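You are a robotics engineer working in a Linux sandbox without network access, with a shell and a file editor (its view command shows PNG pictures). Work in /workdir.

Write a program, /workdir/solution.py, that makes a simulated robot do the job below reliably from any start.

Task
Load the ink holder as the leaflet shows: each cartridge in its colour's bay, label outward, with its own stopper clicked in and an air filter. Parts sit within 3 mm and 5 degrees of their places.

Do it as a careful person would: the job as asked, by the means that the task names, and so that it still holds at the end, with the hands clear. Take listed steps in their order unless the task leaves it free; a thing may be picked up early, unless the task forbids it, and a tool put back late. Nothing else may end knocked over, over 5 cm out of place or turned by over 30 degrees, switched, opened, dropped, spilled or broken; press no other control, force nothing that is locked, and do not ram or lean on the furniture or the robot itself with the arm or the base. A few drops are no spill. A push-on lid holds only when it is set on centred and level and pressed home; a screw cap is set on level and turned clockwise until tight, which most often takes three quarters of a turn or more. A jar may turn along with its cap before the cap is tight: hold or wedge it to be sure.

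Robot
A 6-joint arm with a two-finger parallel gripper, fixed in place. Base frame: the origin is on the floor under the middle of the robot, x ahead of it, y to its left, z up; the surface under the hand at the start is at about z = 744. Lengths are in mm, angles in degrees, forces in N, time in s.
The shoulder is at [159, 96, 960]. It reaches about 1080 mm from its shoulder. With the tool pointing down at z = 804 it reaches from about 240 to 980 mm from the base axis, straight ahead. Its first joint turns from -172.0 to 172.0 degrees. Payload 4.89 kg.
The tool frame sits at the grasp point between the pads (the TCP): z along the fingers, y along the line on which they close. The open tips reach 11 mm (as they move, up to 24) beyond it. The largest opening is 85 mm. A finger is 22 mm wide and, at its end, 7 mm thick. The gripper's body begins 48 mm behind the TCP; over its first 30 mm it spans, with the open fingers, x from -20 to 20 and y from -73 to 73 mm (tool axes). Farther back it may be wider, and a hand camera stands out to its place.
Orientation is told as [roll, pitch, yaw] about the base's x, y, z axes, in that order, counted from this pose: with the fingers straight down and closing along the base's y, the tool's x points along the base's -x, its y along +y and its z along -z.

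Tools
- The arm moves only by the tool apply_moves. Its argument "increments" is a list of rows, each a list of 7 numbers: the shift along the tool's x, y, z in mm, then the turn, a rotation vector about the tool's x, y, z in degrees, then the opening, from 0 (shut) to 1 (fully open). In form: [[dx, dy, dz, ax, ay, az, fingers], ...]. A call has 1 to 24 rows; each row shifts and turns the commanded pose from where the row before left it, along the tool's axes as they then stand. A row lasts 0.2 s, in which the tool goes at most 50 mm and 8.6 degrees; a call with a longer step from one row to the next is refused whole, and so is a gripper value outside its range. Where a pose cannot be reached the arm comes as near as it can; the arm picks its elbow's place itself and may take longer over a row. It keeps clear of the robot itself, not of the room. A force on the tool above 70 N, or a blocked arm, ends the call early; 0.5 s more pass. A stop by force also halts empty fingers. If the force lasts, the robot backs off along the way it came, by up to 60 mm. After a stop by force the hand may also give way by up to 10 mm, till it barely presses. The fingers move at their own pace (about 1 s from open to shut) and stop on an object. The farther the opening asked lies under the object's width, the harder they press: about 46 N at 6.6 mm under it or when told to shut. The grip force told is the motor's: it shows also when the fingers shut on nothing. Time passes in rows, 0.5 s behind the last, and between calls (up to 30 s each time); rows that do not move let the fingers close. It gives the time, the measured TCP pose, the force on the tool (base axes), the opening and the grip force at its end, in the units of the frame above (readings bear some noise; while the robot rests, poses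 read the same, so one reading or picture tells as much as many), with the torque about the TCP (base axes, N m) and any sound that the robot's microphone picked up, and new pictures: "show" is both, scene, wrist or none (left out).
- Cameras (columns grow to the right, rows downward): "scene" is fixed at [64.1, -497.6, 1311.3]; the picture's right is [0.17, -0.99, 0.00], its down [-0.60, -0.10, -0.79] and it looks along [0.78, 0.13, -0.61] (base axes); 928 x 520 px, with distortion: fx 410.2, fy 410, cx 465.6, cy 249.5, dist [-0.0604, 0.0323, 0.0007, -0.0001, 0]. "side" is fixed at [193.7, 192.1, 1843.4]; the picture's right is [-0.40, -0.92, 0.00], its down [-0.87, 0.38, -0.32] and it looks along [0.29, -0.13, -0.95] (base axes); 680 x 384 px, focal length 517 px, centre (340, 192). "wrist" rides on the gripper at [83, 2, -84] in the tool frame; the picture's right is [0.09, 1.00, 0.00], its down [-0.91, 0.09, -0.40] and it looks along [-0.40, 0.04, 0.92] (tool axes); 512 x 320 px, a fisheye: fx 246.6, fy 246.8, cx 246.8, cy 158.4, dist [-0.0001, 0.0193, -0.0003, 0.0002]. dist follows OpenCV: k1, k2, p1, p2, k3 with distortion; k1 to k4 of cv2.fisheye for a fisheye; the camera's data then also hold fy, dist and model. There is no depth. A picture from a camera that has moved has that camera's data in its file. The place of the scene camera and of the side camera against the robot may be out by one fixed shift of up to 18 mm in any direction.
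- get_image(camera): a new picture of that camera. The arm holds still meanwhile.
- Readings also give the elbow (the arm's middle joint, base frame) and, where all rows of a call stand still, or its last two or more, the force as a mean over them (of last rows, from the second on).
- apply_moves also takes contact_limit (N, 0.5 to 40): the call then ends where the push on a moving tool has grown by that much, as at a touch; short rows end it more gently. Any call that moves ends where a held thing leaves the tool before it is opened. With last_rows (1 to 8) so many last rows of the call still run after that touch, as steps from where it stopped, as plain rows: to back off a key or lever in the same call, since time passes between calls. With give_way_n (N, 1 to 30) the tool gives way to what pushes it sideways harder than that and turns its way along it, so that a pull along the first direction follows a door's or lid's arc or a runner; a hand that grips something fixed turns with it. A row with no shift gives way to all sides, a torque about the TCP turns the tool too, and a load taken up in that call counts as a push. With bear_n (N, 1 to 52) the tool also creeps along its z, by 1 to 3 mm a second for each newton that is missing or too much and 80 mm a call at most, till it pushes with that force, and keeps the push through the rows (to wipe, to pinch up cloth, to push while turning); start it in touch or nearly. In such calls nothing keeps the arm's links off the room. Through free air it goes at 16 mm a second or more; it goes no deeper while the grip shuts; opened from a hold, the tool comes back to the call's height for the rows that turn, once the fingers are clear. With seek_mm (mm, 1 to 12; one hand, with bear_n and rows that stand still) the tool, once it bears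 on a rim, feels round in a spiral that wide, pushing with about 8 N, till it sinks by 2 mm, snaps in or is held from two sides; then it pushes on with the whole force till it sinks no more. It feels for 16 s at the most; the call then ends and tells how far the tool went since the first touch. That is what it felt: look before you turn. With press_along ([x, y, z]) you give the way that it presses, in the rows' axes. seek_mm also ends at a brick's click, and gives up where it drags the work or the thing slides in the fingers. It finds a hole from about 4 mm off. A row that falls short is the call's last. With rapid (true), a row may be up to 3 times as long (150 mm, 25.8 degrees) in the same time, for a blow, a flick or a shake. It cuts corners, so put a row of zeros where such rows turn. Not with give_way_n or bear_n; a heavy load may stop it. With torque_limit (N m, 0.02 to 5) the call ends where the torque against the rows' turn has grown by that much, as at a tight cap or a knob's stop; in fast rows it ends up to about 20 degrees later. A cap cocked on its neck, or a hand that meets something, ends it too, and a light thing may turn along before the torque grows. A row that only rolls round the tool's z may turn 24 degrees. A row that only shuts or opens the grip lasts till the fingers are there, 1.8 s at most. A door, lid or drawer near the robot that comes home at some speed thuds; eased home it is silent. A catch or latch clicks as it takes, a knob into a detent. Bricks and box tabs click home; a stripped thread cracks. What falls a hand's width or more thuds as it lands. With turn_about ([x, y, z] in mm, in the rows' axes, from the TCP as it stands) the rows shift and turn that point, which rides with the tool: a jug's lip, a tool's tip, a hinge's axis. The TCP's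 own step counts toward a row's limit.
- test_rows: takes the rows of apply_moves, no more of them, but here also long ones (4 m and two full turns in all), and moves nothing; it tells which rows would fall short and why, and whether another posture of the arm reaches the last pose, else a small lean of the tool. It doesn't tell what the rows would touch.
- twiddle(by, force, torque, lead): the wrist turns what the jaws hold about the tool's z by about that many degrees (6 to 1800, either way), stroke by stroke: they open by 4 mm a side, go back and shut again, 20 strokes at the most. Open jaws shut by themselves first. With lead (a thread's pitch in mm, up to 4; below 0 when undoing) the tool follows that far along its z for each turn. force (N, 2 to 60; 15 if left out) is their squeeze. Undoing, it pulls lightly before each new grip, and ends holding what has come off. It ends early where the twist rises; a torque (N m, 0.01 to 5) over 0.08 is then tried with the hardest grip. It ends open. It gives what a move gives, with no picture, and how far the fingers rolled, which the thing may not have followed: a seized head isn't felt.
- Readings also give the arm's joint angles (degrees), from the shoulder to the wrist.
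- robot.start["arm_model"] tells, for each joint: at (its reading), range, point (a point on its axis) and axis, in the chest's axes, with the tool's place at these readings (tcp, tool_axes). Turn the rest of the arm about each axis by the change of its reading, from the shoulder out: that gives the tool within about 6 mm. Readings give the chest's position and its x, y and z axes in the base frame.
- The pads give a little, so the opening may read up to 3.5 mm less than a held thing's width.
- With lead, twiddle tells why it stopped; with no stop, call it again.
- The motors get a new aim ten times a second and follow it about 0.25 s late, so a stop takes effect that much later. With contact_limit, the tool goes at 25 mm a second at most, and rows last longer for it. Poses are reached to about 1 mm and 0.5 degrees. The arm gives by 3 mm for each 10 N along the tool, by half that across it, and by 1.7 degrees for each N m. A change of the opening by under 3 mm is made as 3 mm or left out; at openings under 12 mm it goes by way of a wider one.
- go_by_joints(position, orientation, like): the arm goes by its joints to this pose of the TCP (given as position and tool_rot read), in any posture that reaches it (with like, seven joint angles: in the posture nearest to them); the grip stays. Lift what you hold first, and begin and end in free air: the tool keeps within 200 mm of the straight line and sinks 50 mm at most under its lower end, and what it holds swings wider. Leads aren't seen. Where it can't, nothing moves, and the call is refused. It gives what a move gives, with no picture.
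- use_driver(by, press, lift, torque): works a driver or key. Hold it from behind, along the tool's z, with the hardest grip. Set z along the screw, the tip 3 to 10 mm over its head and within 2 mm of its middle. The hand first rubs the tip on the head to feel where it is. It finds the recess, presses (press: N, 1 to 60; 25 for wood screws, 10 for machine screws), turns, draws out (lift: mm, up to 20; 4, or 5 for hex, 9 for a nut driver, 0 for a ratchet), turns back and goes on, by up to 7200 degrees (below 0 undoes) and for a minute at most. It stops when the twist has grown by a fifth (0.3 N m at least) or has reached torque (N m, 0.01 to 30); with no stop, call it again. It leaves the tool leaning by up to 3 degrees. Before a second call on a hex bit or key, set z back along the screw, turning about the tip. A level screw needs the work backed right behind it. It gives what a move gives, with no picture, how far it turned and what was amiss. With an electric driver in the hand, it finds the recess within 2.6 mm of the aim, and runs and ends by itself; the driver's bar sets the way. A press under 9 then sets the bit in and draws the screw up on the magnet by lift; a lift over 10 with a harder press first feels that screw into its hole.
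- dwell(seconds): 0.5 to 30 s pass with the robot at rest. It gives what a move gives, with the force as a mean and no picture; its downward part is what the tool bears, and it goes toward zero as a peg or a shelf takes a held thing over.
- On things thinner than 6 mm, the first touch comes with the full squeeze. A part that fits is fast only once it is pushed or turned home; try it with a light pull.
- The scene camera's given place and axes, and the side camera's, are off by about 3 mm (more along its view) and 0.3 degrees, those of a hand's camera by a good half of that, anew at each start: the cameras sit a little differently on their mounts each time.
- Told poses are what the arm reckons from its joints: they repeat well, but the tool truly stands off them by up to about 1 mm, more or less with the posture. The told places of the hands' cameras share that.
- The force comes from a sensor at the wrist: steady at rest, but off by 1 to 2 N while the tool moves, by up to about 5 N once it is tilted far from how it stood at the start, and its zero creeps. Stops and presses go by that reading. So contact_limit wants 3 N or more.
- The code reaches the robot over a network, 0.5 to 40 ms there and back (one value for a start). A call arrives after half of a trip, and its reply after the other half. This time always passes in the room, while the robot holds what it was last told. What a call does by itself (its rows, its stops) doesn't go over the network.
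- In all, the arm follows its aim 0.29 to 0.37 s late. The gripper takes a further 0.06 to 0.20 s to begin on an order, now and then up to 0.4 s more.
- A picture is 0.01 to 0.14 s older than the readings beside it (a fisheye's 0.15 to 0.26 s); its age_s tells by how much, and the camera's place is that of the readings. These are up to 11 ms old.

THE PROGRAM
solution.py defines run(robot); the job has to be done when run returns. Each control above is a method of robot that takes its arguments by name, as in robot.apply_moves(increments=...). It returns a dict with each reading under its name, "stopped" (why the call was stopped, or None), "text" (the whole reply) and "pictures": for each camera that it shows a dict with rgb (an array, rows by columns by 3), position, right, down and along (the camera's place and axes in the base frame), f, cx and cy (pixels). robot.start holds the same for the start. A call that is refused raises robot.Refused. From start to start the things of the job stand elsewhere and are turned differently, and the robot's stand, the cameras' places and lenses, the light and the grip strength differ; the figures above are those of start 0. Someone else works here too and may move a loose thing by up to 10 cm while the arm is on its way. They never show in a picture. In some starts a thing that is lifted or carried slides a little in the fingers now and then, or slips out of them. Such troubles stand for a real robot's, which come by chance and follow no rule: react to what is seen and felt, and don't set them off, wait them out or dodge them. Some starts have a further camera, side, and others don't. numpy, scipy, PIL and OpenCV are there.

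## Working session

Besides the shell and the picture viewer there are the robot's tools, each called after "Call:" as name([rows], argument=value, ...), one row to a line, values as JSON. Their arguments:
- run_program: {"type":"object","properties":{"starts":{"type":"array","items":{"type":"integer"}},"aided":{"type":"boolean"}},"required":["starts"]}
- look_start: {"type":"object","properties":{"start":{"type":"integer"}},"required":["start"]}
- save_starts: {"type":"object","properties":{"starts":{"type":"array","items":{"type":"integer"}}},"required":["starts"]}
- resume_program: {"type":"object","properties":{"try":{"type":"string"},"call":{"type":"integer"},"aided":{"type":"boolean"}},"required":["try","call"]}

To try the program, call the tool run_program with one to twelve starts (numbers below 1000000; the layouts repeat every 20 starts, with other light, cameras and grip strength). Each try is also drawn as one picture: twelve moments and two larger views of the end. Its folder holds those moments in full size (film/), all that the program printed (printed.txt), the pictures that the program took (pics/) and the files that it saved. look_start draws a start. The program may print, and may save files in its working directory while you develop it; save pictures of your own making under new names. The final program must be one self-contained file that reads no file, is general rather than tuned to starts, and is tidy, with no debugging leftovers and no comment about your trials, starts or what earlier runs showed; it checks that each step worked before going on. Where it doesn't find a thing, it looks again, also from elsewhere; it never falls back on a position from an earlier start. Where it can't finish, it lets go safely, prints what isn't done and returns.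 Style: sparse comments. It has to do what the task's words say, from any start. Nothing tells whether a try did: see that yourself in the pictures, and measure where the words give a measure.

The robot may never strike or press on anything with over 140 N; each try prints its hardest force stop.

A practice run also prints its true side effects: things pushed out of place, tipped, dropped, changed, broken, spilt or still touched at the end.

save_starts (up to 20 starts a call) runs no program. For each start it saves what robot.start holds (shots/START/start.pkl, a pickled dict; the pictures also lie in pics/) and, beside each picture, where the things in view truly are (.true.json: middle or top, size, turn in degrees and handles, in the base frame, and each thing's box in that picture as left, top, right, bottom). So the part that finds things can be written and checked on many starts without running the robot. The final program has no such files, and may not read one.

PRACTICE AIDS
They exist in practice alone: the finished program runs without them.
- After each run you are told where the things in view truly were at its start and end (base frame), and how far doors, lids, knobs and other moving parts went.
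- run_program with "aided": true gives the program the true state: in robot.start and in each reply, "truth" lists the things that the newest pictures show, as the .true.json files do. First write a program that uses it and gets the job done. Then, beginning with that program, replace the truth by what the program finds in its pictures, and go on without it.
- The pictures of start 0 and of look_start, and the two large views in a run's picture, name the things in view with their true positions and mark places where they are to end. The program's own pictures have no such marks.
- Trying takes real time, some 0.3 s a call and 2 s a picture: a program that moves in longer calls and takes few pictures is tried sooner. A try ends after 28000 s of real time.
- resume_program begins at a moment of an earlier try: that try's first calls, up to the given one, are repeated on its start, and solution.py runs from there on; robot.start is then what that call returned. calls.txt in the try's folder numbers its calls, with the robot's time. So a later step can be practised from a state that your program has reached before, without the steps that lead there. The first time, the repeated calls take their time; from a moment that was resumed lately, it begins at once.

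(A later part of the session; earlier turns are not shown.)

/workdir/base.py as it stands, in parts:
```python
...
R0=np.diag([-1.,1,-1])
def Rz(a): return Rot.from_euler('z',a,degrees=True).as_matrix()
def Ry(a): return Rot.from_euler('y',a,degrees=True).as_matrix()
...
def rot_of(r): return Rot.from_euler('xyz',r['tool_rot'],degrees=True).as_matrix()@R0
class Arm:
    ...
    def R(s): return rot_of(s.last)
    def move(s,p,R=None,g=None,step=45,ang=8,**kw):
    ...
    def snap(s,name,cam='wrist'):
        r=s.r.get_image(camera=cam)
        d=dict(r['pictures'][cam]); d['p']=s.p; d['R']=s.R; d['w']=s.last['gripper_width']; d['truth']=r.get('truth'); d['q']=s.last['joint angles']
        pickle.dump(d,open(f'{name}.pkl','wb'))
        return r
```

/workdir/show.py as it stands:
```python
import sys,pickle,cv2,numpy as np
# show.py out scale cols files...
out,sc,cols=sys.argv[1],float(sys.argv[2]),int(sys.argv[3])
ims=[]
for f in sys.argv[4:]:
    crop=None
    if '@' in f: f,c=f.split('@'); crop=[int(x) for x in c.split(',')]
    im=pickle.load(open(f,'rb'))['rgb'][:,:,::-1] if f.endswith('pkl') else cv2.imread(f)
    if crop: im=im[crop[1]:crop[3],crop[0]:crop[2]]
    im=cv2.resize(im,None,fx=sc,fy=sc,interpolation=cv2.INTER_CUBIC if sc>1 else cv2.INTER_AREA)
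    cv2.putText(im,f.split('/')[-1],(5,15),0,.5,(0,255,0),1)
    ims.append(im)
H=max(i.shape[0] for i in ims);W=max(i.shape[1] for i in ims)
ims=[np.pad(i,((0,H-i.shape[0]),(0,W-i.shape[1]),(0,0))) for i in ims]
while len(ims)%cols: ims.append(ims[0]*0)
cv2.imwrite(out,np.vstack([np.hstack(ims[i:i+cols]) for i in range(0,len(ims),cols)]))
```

View /workdir/v/a.png

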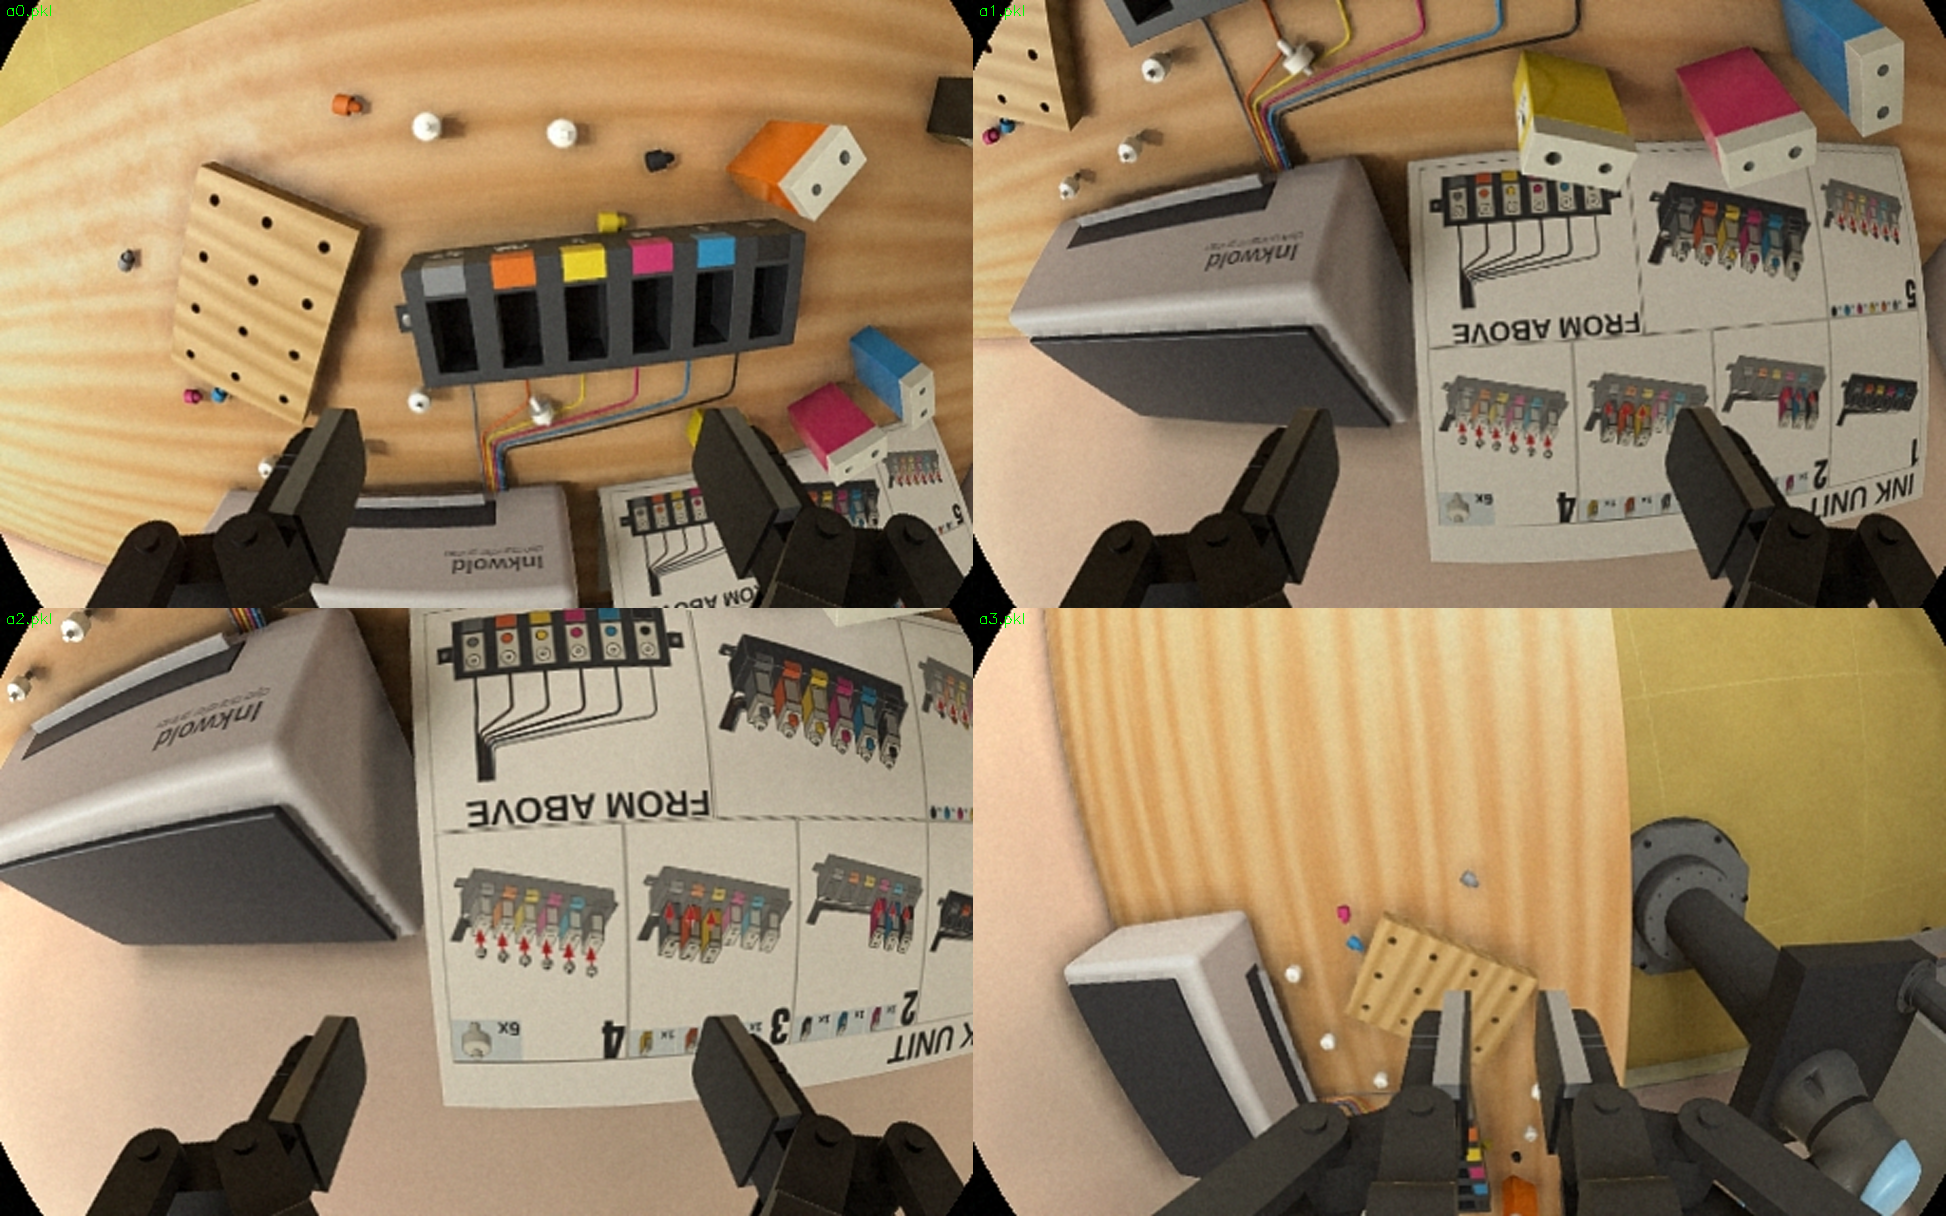

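View /workdir/v/b.png

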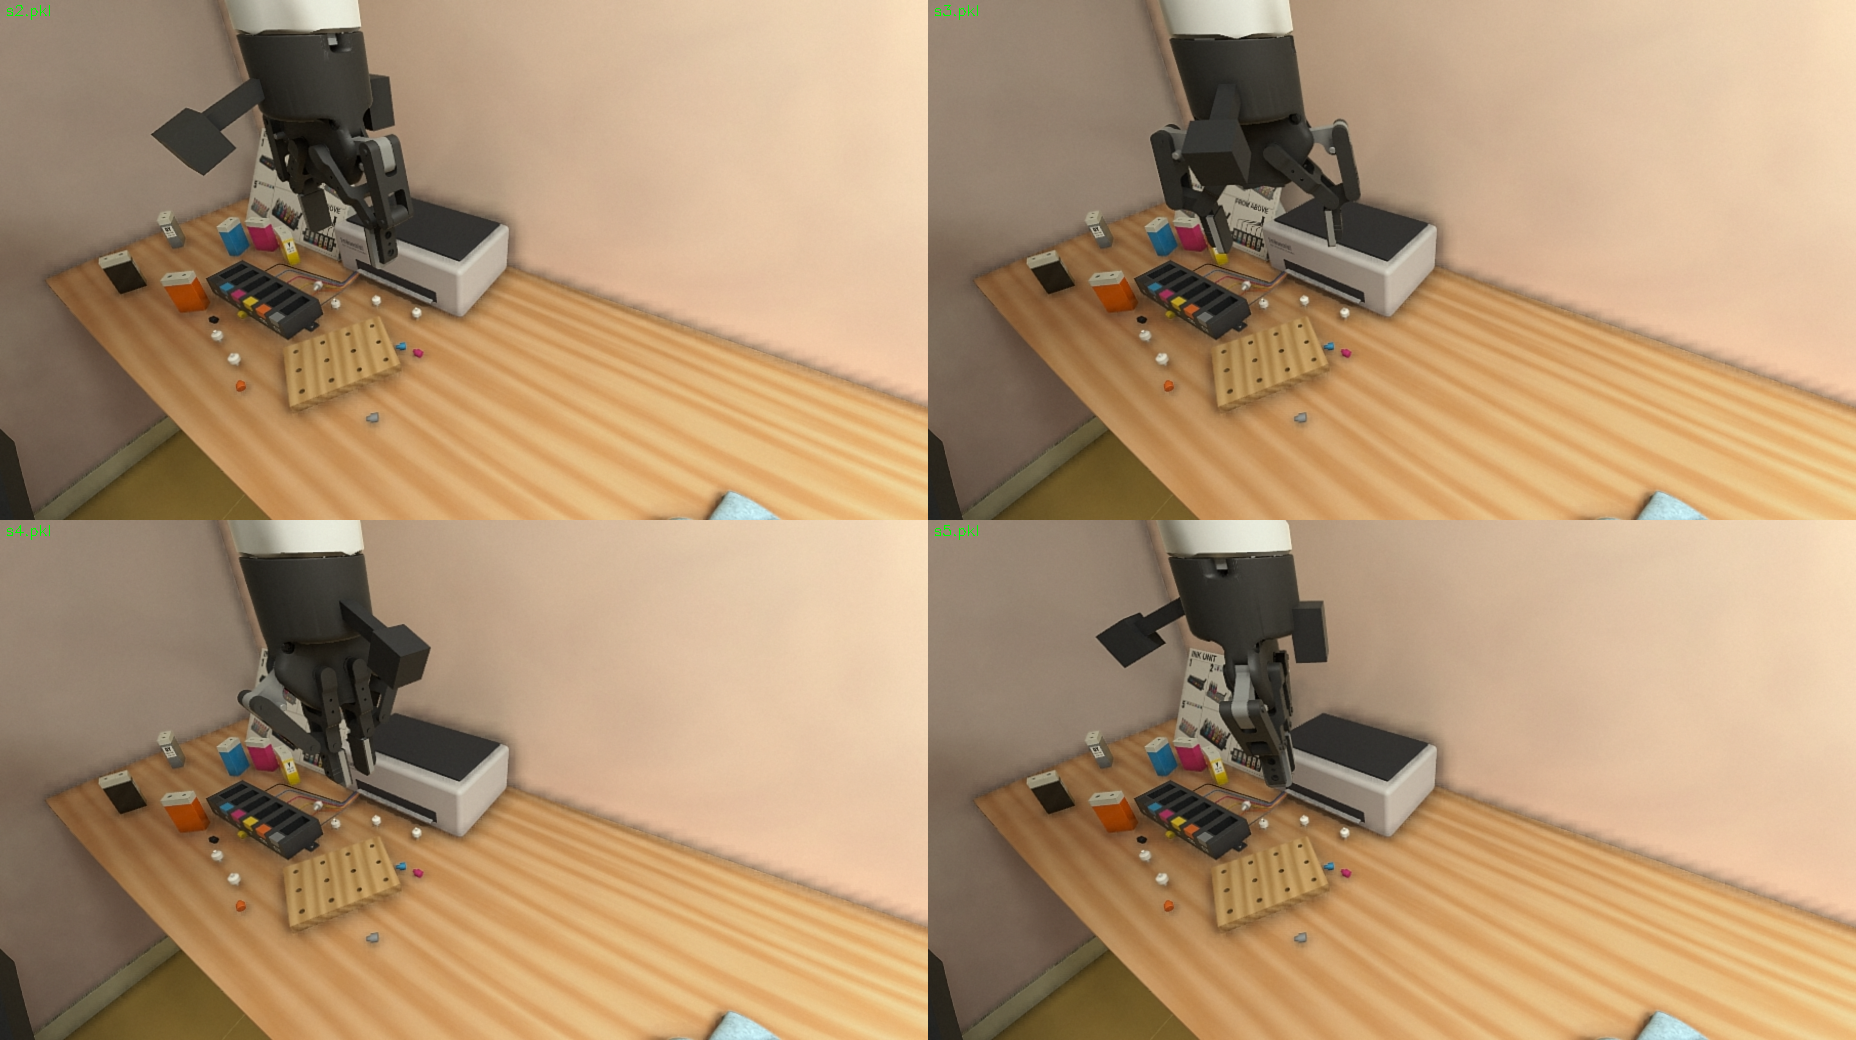

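```bash
cd /workdir; cat >> base.py <<'E'
    def look(s,name,tgt,dist,R):
        w=s.r.start['pictures']['wrist']; Rs=rot_of(s.r.start)
        c=Rs.T@(w['position']-np.array(s.r.start['position'])); al=Rs.T@w['along']
        p=np.array(tgt)-R@(c+al*dist)
        s.move(p,R); s.snap(name)
E
cat base.py > solution.py; cat >> solution.py <<'E'
def run(robot):
    a=Arm(robot)
    a.move([560,50,1000],R0)
    def pr(t,r): print(t,r['clock'],r['position'],r['tool_rot'],r['contact_force'],r['gripper_width']); a.last=r
    for i in range(3): pr('zero',robot.apply_moves(increments=[[0,0,0,0,0,0,1]]))
    for i in range(4): pr('x.3',robot.apply_moves(increments=[[.3,0,0,0,0,0,1]]))
    for i in range(4): pr('x-.3',robot.apply_moves(increments=[[-.3,0,0,0,0,0,1]]))
    for i in range(3):
        pr('y+',robot.apply_moves(increments=[[0,45,0,0,0,0,1]]*2))
        pr('dw',robot.dwell(seconds=.5))
        pr('y-',robot.apply_moves(increments=[[0,-45,0,0,0,0,1]]*2))
        pr('zero',robot.apply_moves(increments=[[0,0,0,0,0,0,1]]))
    for g in (.5,.45,.43,.41,.3,.25,.2,.17,.14,.1,.05,0,.1,.2,1):
        pr('g%.1f'%(g*85),robot.apply_moves(increments=[[0,0,0,0,0,0,g]]))
    a.move([490,-10,900],R0)
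    a.look('f0',[490,-10,755],125,R0)
    a.look('f1',[490,-10,755],130,Ry(-40)@R0)
    a.move([490,100,900],R0)
    a.look('k0',[511,153,747],150,R0)
    a.move([490,-90,900],R0)
    a.look('o0',[475,-70,747],135,R0)
    a.look('o1',[475,-70,747],145,Ry(-40)@R0)
    a.move([490,-90,950],R0)
    a.look('c0',[503,237,835],140,R0)
    a.move([490,200,950],R0)
    a.look('h0',[620,100,780],160,R0)
    a.look('h1',[620,30,780],130,Ry(20)@R0)
    a.look('h2',[721,72,749],160,R0)
    a.move([490,0,950],R0)
    a.look('h3',[590,30,770],170,Ry(-35)@R0)
    a.move([600,100,950],R0)
    a.look('c1',[748,242,810],180,Rz(80)@Ry(-30)@R0)
    a.move([700,200,1000],Ry(-35)@R0)
    for n,t in enumerate([[890,200,920],[880,300,920],[870,400,920]]): a.look('l%d'%n,t,190,Rz(10)@Ry(-35)@R0)
    a.look('l3',[800,480,810],210,Rz(10)@Ry(-25)@R0)
E
```

```text
(no output)
```

Call:
run_program(starts=[6], aided=true)

```text
start 6: the program ran to its end; ended at 92 s after 77 calls; force stops 0; side effects: none; picture: runs/004_start6/film.png
truly, at the start (base frame, mm): black ink cartridge middle [433.0, 446.0, 787.0], turned 77.0 degrees; air filter middle [770.0, -93.0, 755.0], turned 5.0 degrees; cyan ink cartridge middle [679.0, 403.0, 787.0], turned 124.0 degrees; air filter middle [721.0, 72.0, 749.0], turned -60.0 degrees; magenta ink cartridge middle [735.0, 352.0, 787.0], turned -152.0 degrees; air filter middle [705.0, -28.0, 755.0], turned -21.0 degrees; yellow ink cartridge middle [748.0, 242.0, 787.0], turned -11.0 degrees; air filter middle [490.0, -10.0, 755.0], turned -94.0 degrees; orange ink cartridge middle [503.0, 237.0, 787.0], turned -131.0 degrees; air filter middle [798.0, -196.0, 755.0], turned -32.0 degrees; grey ink cartridge middle [584.0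, 589.0, 787.0], turned -24.0 degrees; air filter middle [495.0, 80.0, 755.0], turned 52.0 degrees; black stopper middle [511.0, 153.0, 747.0], turned -74.0 degrees; cyan stopper middle [715.0, -232.0, 747.0], turned -41.0 degrees; magenta stopper middle [725.0, -270.0, 747.0], turned -87.0 degrees; yellow stopper middle [559.0, 120.0, 747.0], turned -87.0 degrees
truly, at the end (base frame, mm): black ink cartridge middle [433.0, 446.0, 787.0], turned 77.0 degrees; air filter middle [770.0, -93.0, 755.0], turned 5.0 degrees; cyan ink cartridge middle [679.0, 403.0, 787.0], turned 124.0 degrees; air filter middle [721.0, 72.0, 749.0], turned -60.0 degrees; magenta ink cartridge middle [735.0, 352.0, 787.0], turned -152.0 degrees; air filter middle [705.0, -28.0, 755.0], turned -21.0 degrees; yellow ink cartridge middle [748.0, 242.0, 787.0], turned -11.0 degrees; air filter middle [490.0, -10.0, 755.0], turned -94.0 degrees; orange ink cartridge middle [502.0, 241.0, 787.0], turned -130.0 degrees; air filter middle [798.0, -196.0, 755.0], turned -32.0 degrees; grey ink cartridge middle [584.0, 589.0, 787.0], turned -24.0 degrees; air filter middle [495.0, 80.0, 755.0], turned 52.0 degrees; black stopper middle [511.0, 153.0, 747.0], turned -74.0 degrees; cyan stopper middle [715.0, -232.0, 747.0], turned -41.0 degrees; magenta stopper middle [725.0, -270.0, 747.0], turned -87.0 degrees; yellow stopper middle [559.0, 120.0, 747.0], turned -87.0 degrees
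59.7, 49.8, 1000.2] [0.0, -0.1, 0.1] [-0.4, 0.6, 0.4] 85.0
x.3 6.1 [559.7, 49.8, 1000.2] [0.0, -0.1, 0.1] [-0.6, 0.5, 0.2] 85.0
x.3 7.0 [559.7, 49.8, 1000.2] [0.0, -0.1, 0.1] [-0.5, 0.7, 0.6] 85.0
x.3 7.8 [558.1, 50.2, 1000.1] [0.0, -0.1, 0.1] [-0.2, 0.0, -0.3] 85.0
x.3 8.7 [558.2, 50.1, 1000.2] [0.0, -0.1, 0.1] [0.1, 0.1, 0.2] 85.0
x-.3 9.6 [558.2, 50.2, 1000.2] [0.0, -0.1, 0.1] [-0.2, 0.4, 0.0] 85.0
x-.3 10.4 [559.7, 50.0, 1000.3] [0.0, -0.1, 0.1] [0.4, 0.7, 0.4] 85.0
x-.3 11.3 [559.7, 50.0, 1000.2] [0.0, -0.1, 0.1] [0.3, 0.2, 0.2] 85.0
x-.3 12.2 [559.7, 50.0, 1000.2] [0.0, -0.1, 0.1] [0.5, 0.7, 0.1] 85.0
y+ 14.1 [559.6, 140.0, 1000.5] [0.0, -0.1, 0.1] [-0.2, 0.5, -0.2] 85.0
dw 15.1 [560.3, 139.4, 1000.3] [0.0, -0.1, 0.1] [-0.6, 0.3, -0.1] 85.0
y- 17.1 [560.1, 50.7, 1000.3] [0.0, -0.1, 0.1] [-0.4, 0.5, 0.2] 85.0
zero 17.9 [560.1, 50.7, 1000.3] [0.0, -0.1, 0.1] [-0.4, 0.8, 0.2] 85.0
y+ 19.0 [559.8, 140.4, 1000.2] [-0.2, 0.0, 0.1] [-0.4, 0.2, 0.4] 85.0
dw 20.0 [559.8, 140.3, 1000.2] [0.0, -0.1, 0.1] [0.0, 0.1, 0.6] 85.0
y- 21.1 [559.4, 49.8, 999.7] [0.2, -0.1, 0.1] [-0.6, 0.7, 0.1] 85.0
zero 22.0 [559.4, 50.3, 1000.0] [0.0, -0.1, 0.1] [-0.4, 1.3, -0.4] 85.0
y+ 23.9 [560.0, 139.1, 999.8] [0.1, -0.1, 0.1] [-0.2, 0.7, 0.5] 85.0
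dw 24.9 [560.0, 138.9, 999.7] [0.0, -0.1, 0.1] [0.1, 0.6, 0.4] 85.0
y- 26.9 [559.9, 50.9, 1000.7] [0.0, -0.1, 0.1] [0.0, 0.8, -0.2] 85.0
zero 27.8 [559.9, 51.0, 1000.6] [0.0, -0.1, 0.1] [0.6, 0.5, -0.3] 85.0
g42.5 29.6 [559.8, 51.2, 999.7] [0.0, -0.1, 0.1] [0.2, 1.1, 0.5] 42.5
g38.2 31.1 [559.8, 51.2, 999.7] [0.0, -0.1, 0.1] [0.1, 0.5, 0.3] 38.2
g36.5 32.0 [559.8, 51.2, 999.7] [0.0, -0.1, 0.1] [0.1, 0.8, 0.5] 38.2
g34.9 33.5 [559.8, 51.2, 999.7] [0.0, -0.1, 0.1] [-0.2, 0.7, 0.2] 35.1
g25.5 34.6 [559.8, 51.2, 999.7] [0.0, -0.1, 0.1] [0.2, 0.7, 0.4] 25.4
g21.2 36.1 [559.8, 51.2, 999.7] [0.0, -0.1, 0.1] [-0.1, 0.6, 0.6] 21.1
g17.0 37.1 [559.8, 51.2, 999.7] [0.0, -0.1, 0.1] [-0.2, 0.6, 0.6] 17.2
g14.5 38.6 [559.8, 51.2, 999.7] [0.0, -0.1, 0.1] [0.4, 0.4, 0.5] 14.0
g11.9 40.2 [559.8, 51.2, 999.7] [0.0, -0.1, 0.1] [0.4, 0.9, 0.5] 11.3
g8.5 41.7 [559.8, 51.1, 999.7] [0.0, -0.1, 0.1] [0.0, 0.7, 0.4] 8.6
g4.2 43.1 [559.8, 51.1, 999.8] [0.0, -0.1, 0.1] [0.1, 0.7, 0.4] 3.1
g0.0 44.6 [559.8, 51.1, 999.7] [0.0, -0.1, 0.1] [-0.2, 0.6, 0.3] 0.0
g8.5 45.7 [559.8, 51.1, 999.7] [0.0, -0.1, 0.1] [-0.1, 0.9, 0.6] 8.2
g17.0 46.8 [559.8, 51.1, 999.7] [0.0, -0.1, 0.1] [0.2, 0.6, 0.4] 16.8
g85.0 48.6 [559.8, 51.1, 999.8] [0.0, -0.1, 0.1] [0.0, 0.7, 0.5] 85.0
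```

```bash
cd /workdir; cd runs/004_start6; python3 ../../show.py ../../v/a.png 4 3 f0.pkl@180,90,340,230 f1.pkl@180,90,340,230 k0.pkl@180,90,340,230 o0.pkl@150,60,310,200 o1.pkl@150,60,310,200 h2.pkl@180,90,340,230;  python3 ../../show.py ../../v/b.png 1.7 2 c0.pkl c1.pkl h0.pkl h1.pkl h2.pkl h3.pkl; python3 ../../show.py ../../v/c.png 1.7 2 l0.pkl l1.pkl l2.pkl l3.pkl; python3 -c "
import cv2
cv2.imwrite('../../v/c.png',cv2.imread('../../v/c.png')[::-1,::-1])"
```

```text
(no output)
```

View /workdir/v/a.png

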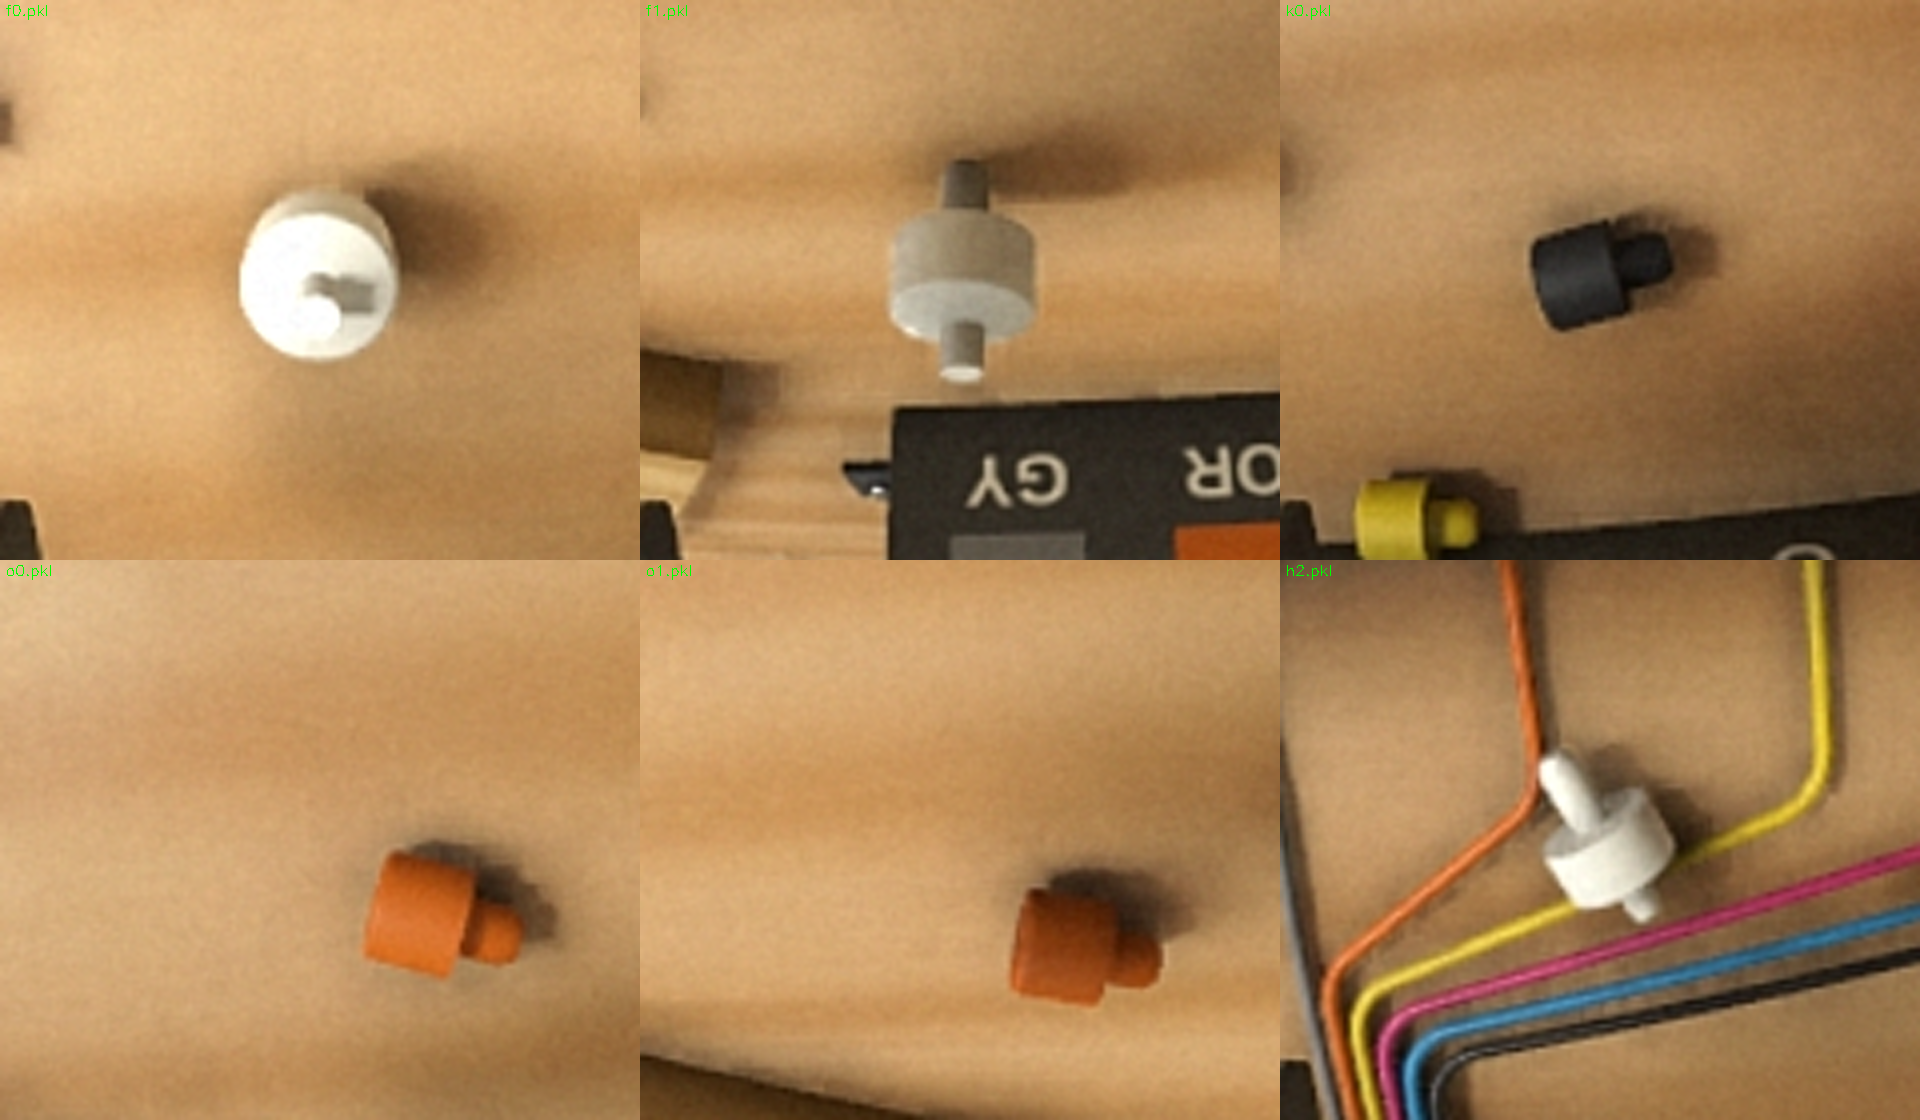

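View /workdir/v/b.png

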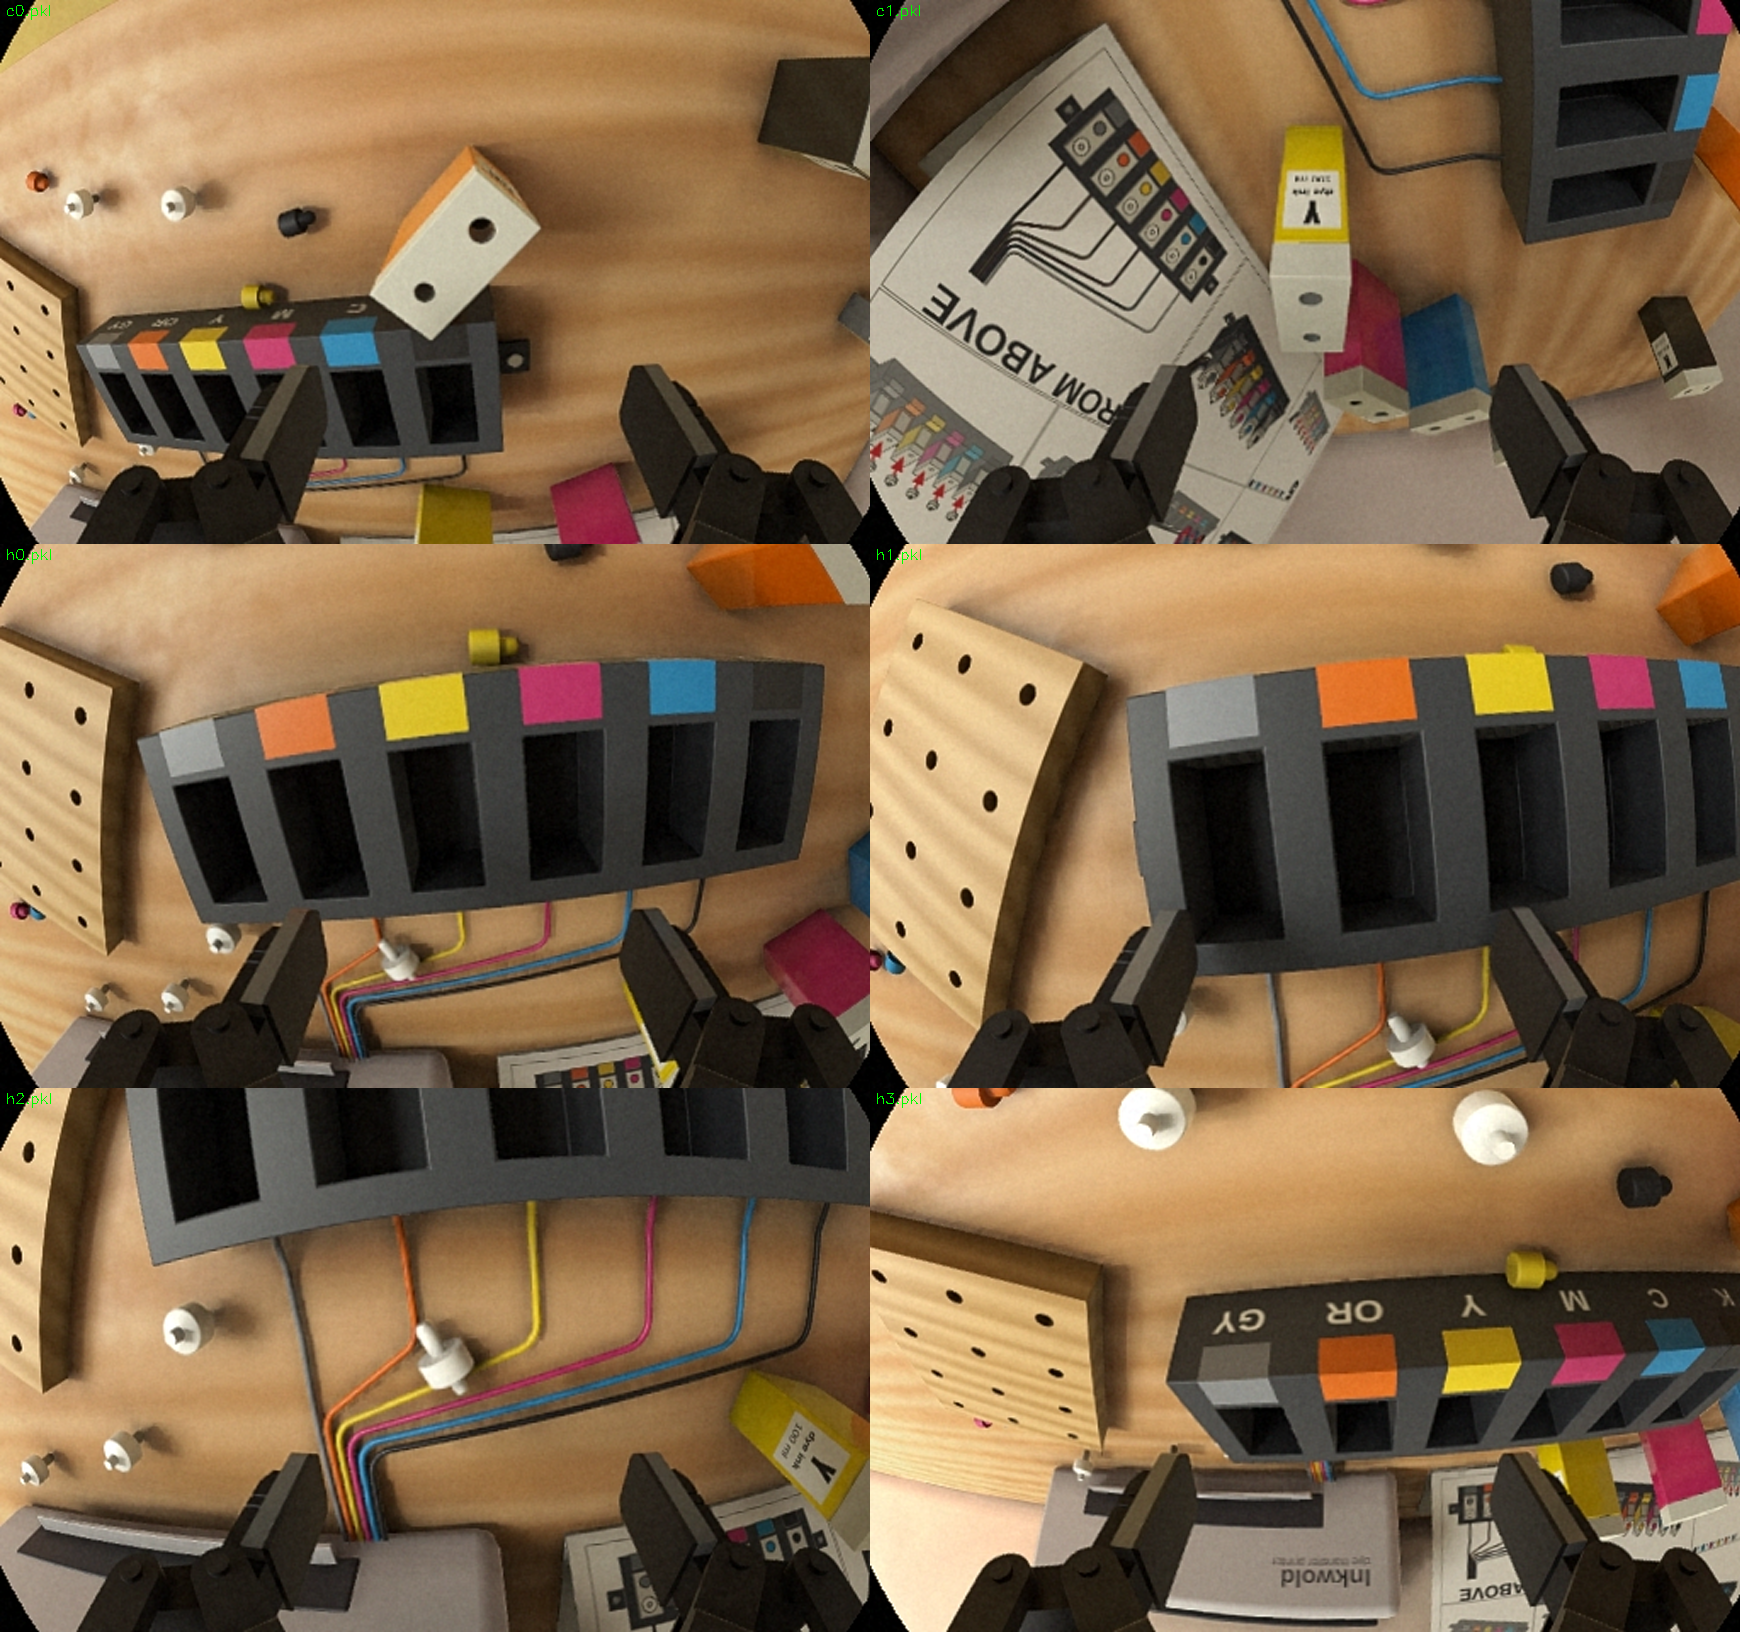

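View /workdir/v/c.png

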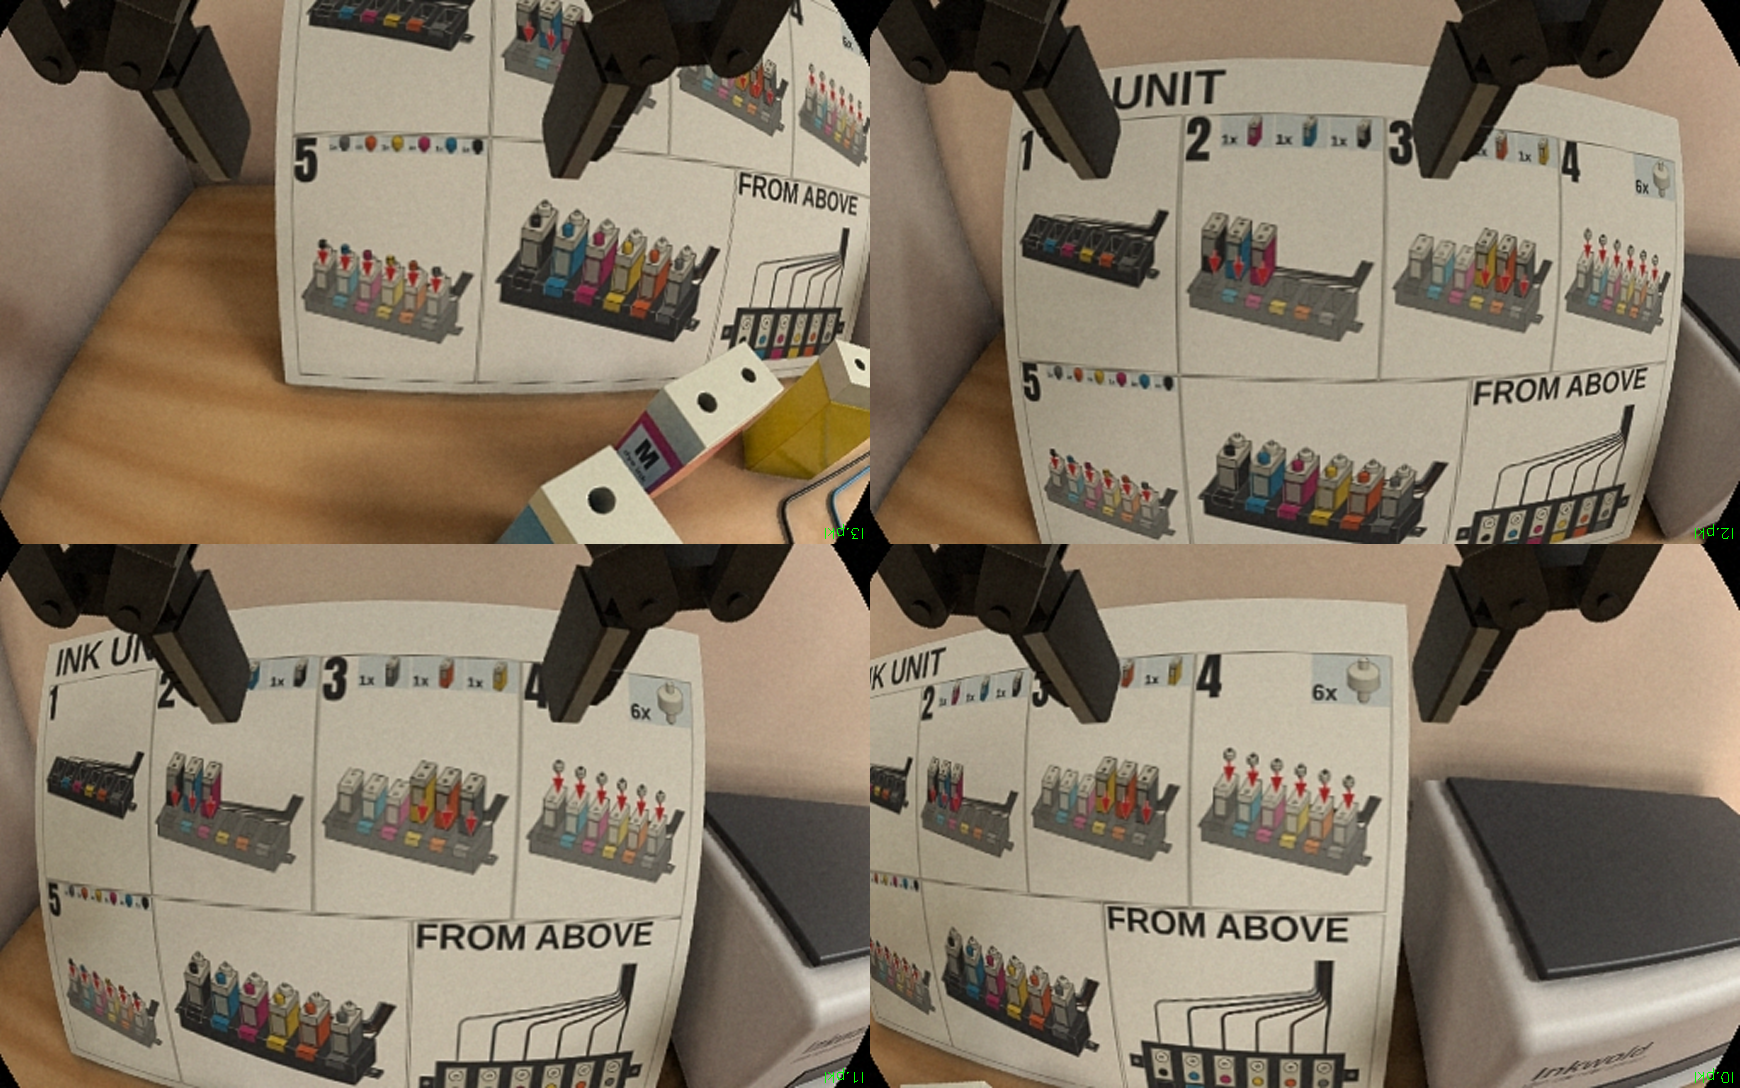

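```bash
cd /workdir; cat > cam.py <<'E'
import numpy as np, cv2, pickle
class View:
    def __init__(s,pic):
        s.rgb=pic['rgb']; s.pos=np.array(pic['position'],float)
        A=np.array([pic['right'],pic['down'],pic['along']],float)
        u,_,v=np.linalg.svd(A); s.A=u@v
        s.f=np.array([pic['f'],pic.get('fy',pic['f'])]); s.c=np.array([pic['cx'],pic['cy']])
        s.k=list(pic.get('dist',[0]*5)); s.fish=pic.get('model')=='fisheye'
    def project(s,P):
        q=(np.asarray(P,float)-s.pos)@s.A.T
        if s.fish:
            r=np.hypot(q[...,0],q[...,1])+1e-9; t=np.arctan2(r,q[...,2]); t2=t*t; k=s.k
            d=t*(1+t2*(k[0]+t2*(k[1]+t2*(k[2]+t2*k[3]))))
            return q[...,:2]*(d/r)[...,None]*s.f+s.c
        x,y=q[...,0]/q[...,2],q[...,1]/q[...,2]; r2=x*x+y*y; k=s.k
        g=1+r2*(k[0]+r2*(k[1]+r2*k[4]))
        return np.stack([x*g+2*k[2]*x*y+k[3]*(r2+2*x*x),y*g+k[2]*(r2+2*y*y)+2*k[3]*x*y],-1)*s.f+s.c
    def ray(s,uv):
        m=(np.asarray(uv,float)-s.c)/s.f
        d=np.linalg.norm(m,axis=-1)+1e-9; t=d.copy(); k=s.k
        for _ in range(8):
            t2=t*t; t=d/(1+t2*(k[0]+t2*(k[1]+t2*(k[2]+t2*k[3]))))
        return np.concatenate([m*(np.sin(t)/d)[...,None],np.cos(t)[...,None]],-1)@s.A
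    def at(s,uv,z):
        r=s.ray(uv); return s.pos+r*((z-s.pos[2])/r[...,2])[...,None]
    def ortho(s,o,ex,ey,nx,ny):
        j,i=np.meshgrid(np.arange(nx),np.arange(ny))
        P=np.array(o,float)+j[...,None]*np.array(ex)+i[...,None]*np.array(ey)
        uv=s.project(P).astype(np.float32)
        return cv2.remap(s.rgb,uv[...,0],uv[...,1],cv2.INTER_CUBIC)
def load(f): 
    d=pickle.load(open(f,'rb')); v=View(d); v.d=d; return v
def tri(obs):
    A=np.zeros((3,3));b=np.zeros(3)
    for v,uv in obs:
        r=v.ray(uv);M=np.eye(3)-np.outer(r,r);A+=M;b+=M@v.pos
    P=np.linalg.solve(A,b)
    return P,[np.round(v.project(P)-uv,1) for v,uv in obs]
E
cat > m1.py <<'E'
from cam import *
L=lambda n:load(f'runs/004_start6/{n}.pkl')
h0,h1,h2,h3,c0,c1=[L(n) for n in 'h0 h1 h2 h3 c0 c1'.split()]
def px(x,y,col,row): return np.array([(x-col*870+.5)/1.7-.5,(y-row*544+.5)/1.7-.5])
print('GY front top',tri([(h0,px(138,740,0,1)),(h1,px(1127,699,1,1)),(h3,px(1167,1381,1,2))]))
print('K front top',tri([(h0,px(824,665,0,1)),(c0,px(497,323,0,0)),(c1,px(1671,216,1,0))]))
print('K back top',tri([(h0,px(799,858,0,1)),(c0,px(503,451,0,0)),(c1,px(1527,243,1,0))]))
print('GY back top',tri([(h0,px(203,922,0,1)),(h2,px(155,1265,0,2))]))
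print('GY front bot',h3.at(px(1186,1297,1,2),740))
print('board',tri([(h0,px(113,686,0,1)),(h1,px(1083,662,1,1)),(h3,px(1088,1294,1,2))]))
E
python3 m1.py
```

```text
GY front top (array([583.05125092, -28.11179244, 785.15610468]), [array([ 0.5, -0.1]), array([1.2, 0.1]), array([-1.4,  0.7])])
K front top (array([550.02507801, 261.45619771, 785.58326389]), [array([-0.7,  0.3]), array([-0.5, -0.6]), array([-0. ,  1.1])])
K back top (array([640.40799445, 271.42410254, 785.32706629]), [array([-1.5, -0.1]), array([ 0.3, -0. ]), array([0.4, 1.2])])
GY back top (array([673.92766718, -18.57675781, 784.77868531]), [array([-0.3,  0.1]), array([ 0.4, -0.1])])
GY front bot [583.97214687 -28.10666246 740.        ]
board (array([558.53792405, -62.77104867, 760.08545582]), [array([1.1, 0.2]), array([ 1.9, -0.1]), array([-3. ,  1.5])])
```

```bash
cd /workdir; cat > m2.py <<'E'
from cam import *
L=lambda n:load(f'runs/004_start6/{n}.pkl')
h0,h1,h2,h3,c0,c1=[L(n) for n in 'h0 h1 h2 h3 c0 c1'.split()]
a=np.radians(6.5); ex=np.array([np.cos(a),np.sin(a),0]); ey=np.array([-ex[1],ex[0],0])
C=np.array([611.9,121.5,785.])
def grid(im,s,x0,y0):
    im=im[:,:,::-1].copy()
    for x in range(-500,500,10):
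        c=int((x-x0)*s); cv2.line(im,(c,0),(c,12),(0,255,0)); 
        if x%20==0: cv2.putText(im,str(x),(c-10,25),0,.4,(0,255,0))
        c=int((x-y0)*s); cv2.line(im,(0,c),(12,c),(0,255,0)); cv2.putText(im,str(x),(14,c+4),0,.4,(0,255,0))
    return im
s=5
ims=[]
for v in (h0,h1):
    im=v.ortho(C-180*ey-60*ex,ey/s,ex/s,360*s,120*s)
    im=(255*(im/255)**.6).astype(np.uint8)
    ims.append(grid(im,s,-180,-60))
a=np.radians(-131); ex=np.array([np.cos(a),np.sin(a),0]); ey=np.array([-ex[1],ex[0],0]);s=10
im=grid(c0.ortho(np.array([502.5,239,835])-40*ey-20*ex,ey/s,ex/s,800,400),s,-40,-20)
f1=L('f1')
im2=grid(f1.ortho(np.array([490,-10-25,735]),np.array([0,1,0])/s,np.array([0,0,1])/s,500,400),s,-25,-5)
k0=L('k0')
a=np.radians(-74); ex=np.array([np.cos(a),np.sin(a),0]); ey=np.array([-ex[1],ex[0],0]);s=10
im3=grid(k0.ortho(np.array([511,153,747.5])-25*ex-20*ey,ex/s,ey/s,500,400),s,-25,-20)
ims.append(np.hstack([im,im2,im3]))
cv2.imwrite('v/a.png',np.vstack(ims))
E
python3 m2.py
```

```text
(no output)
```

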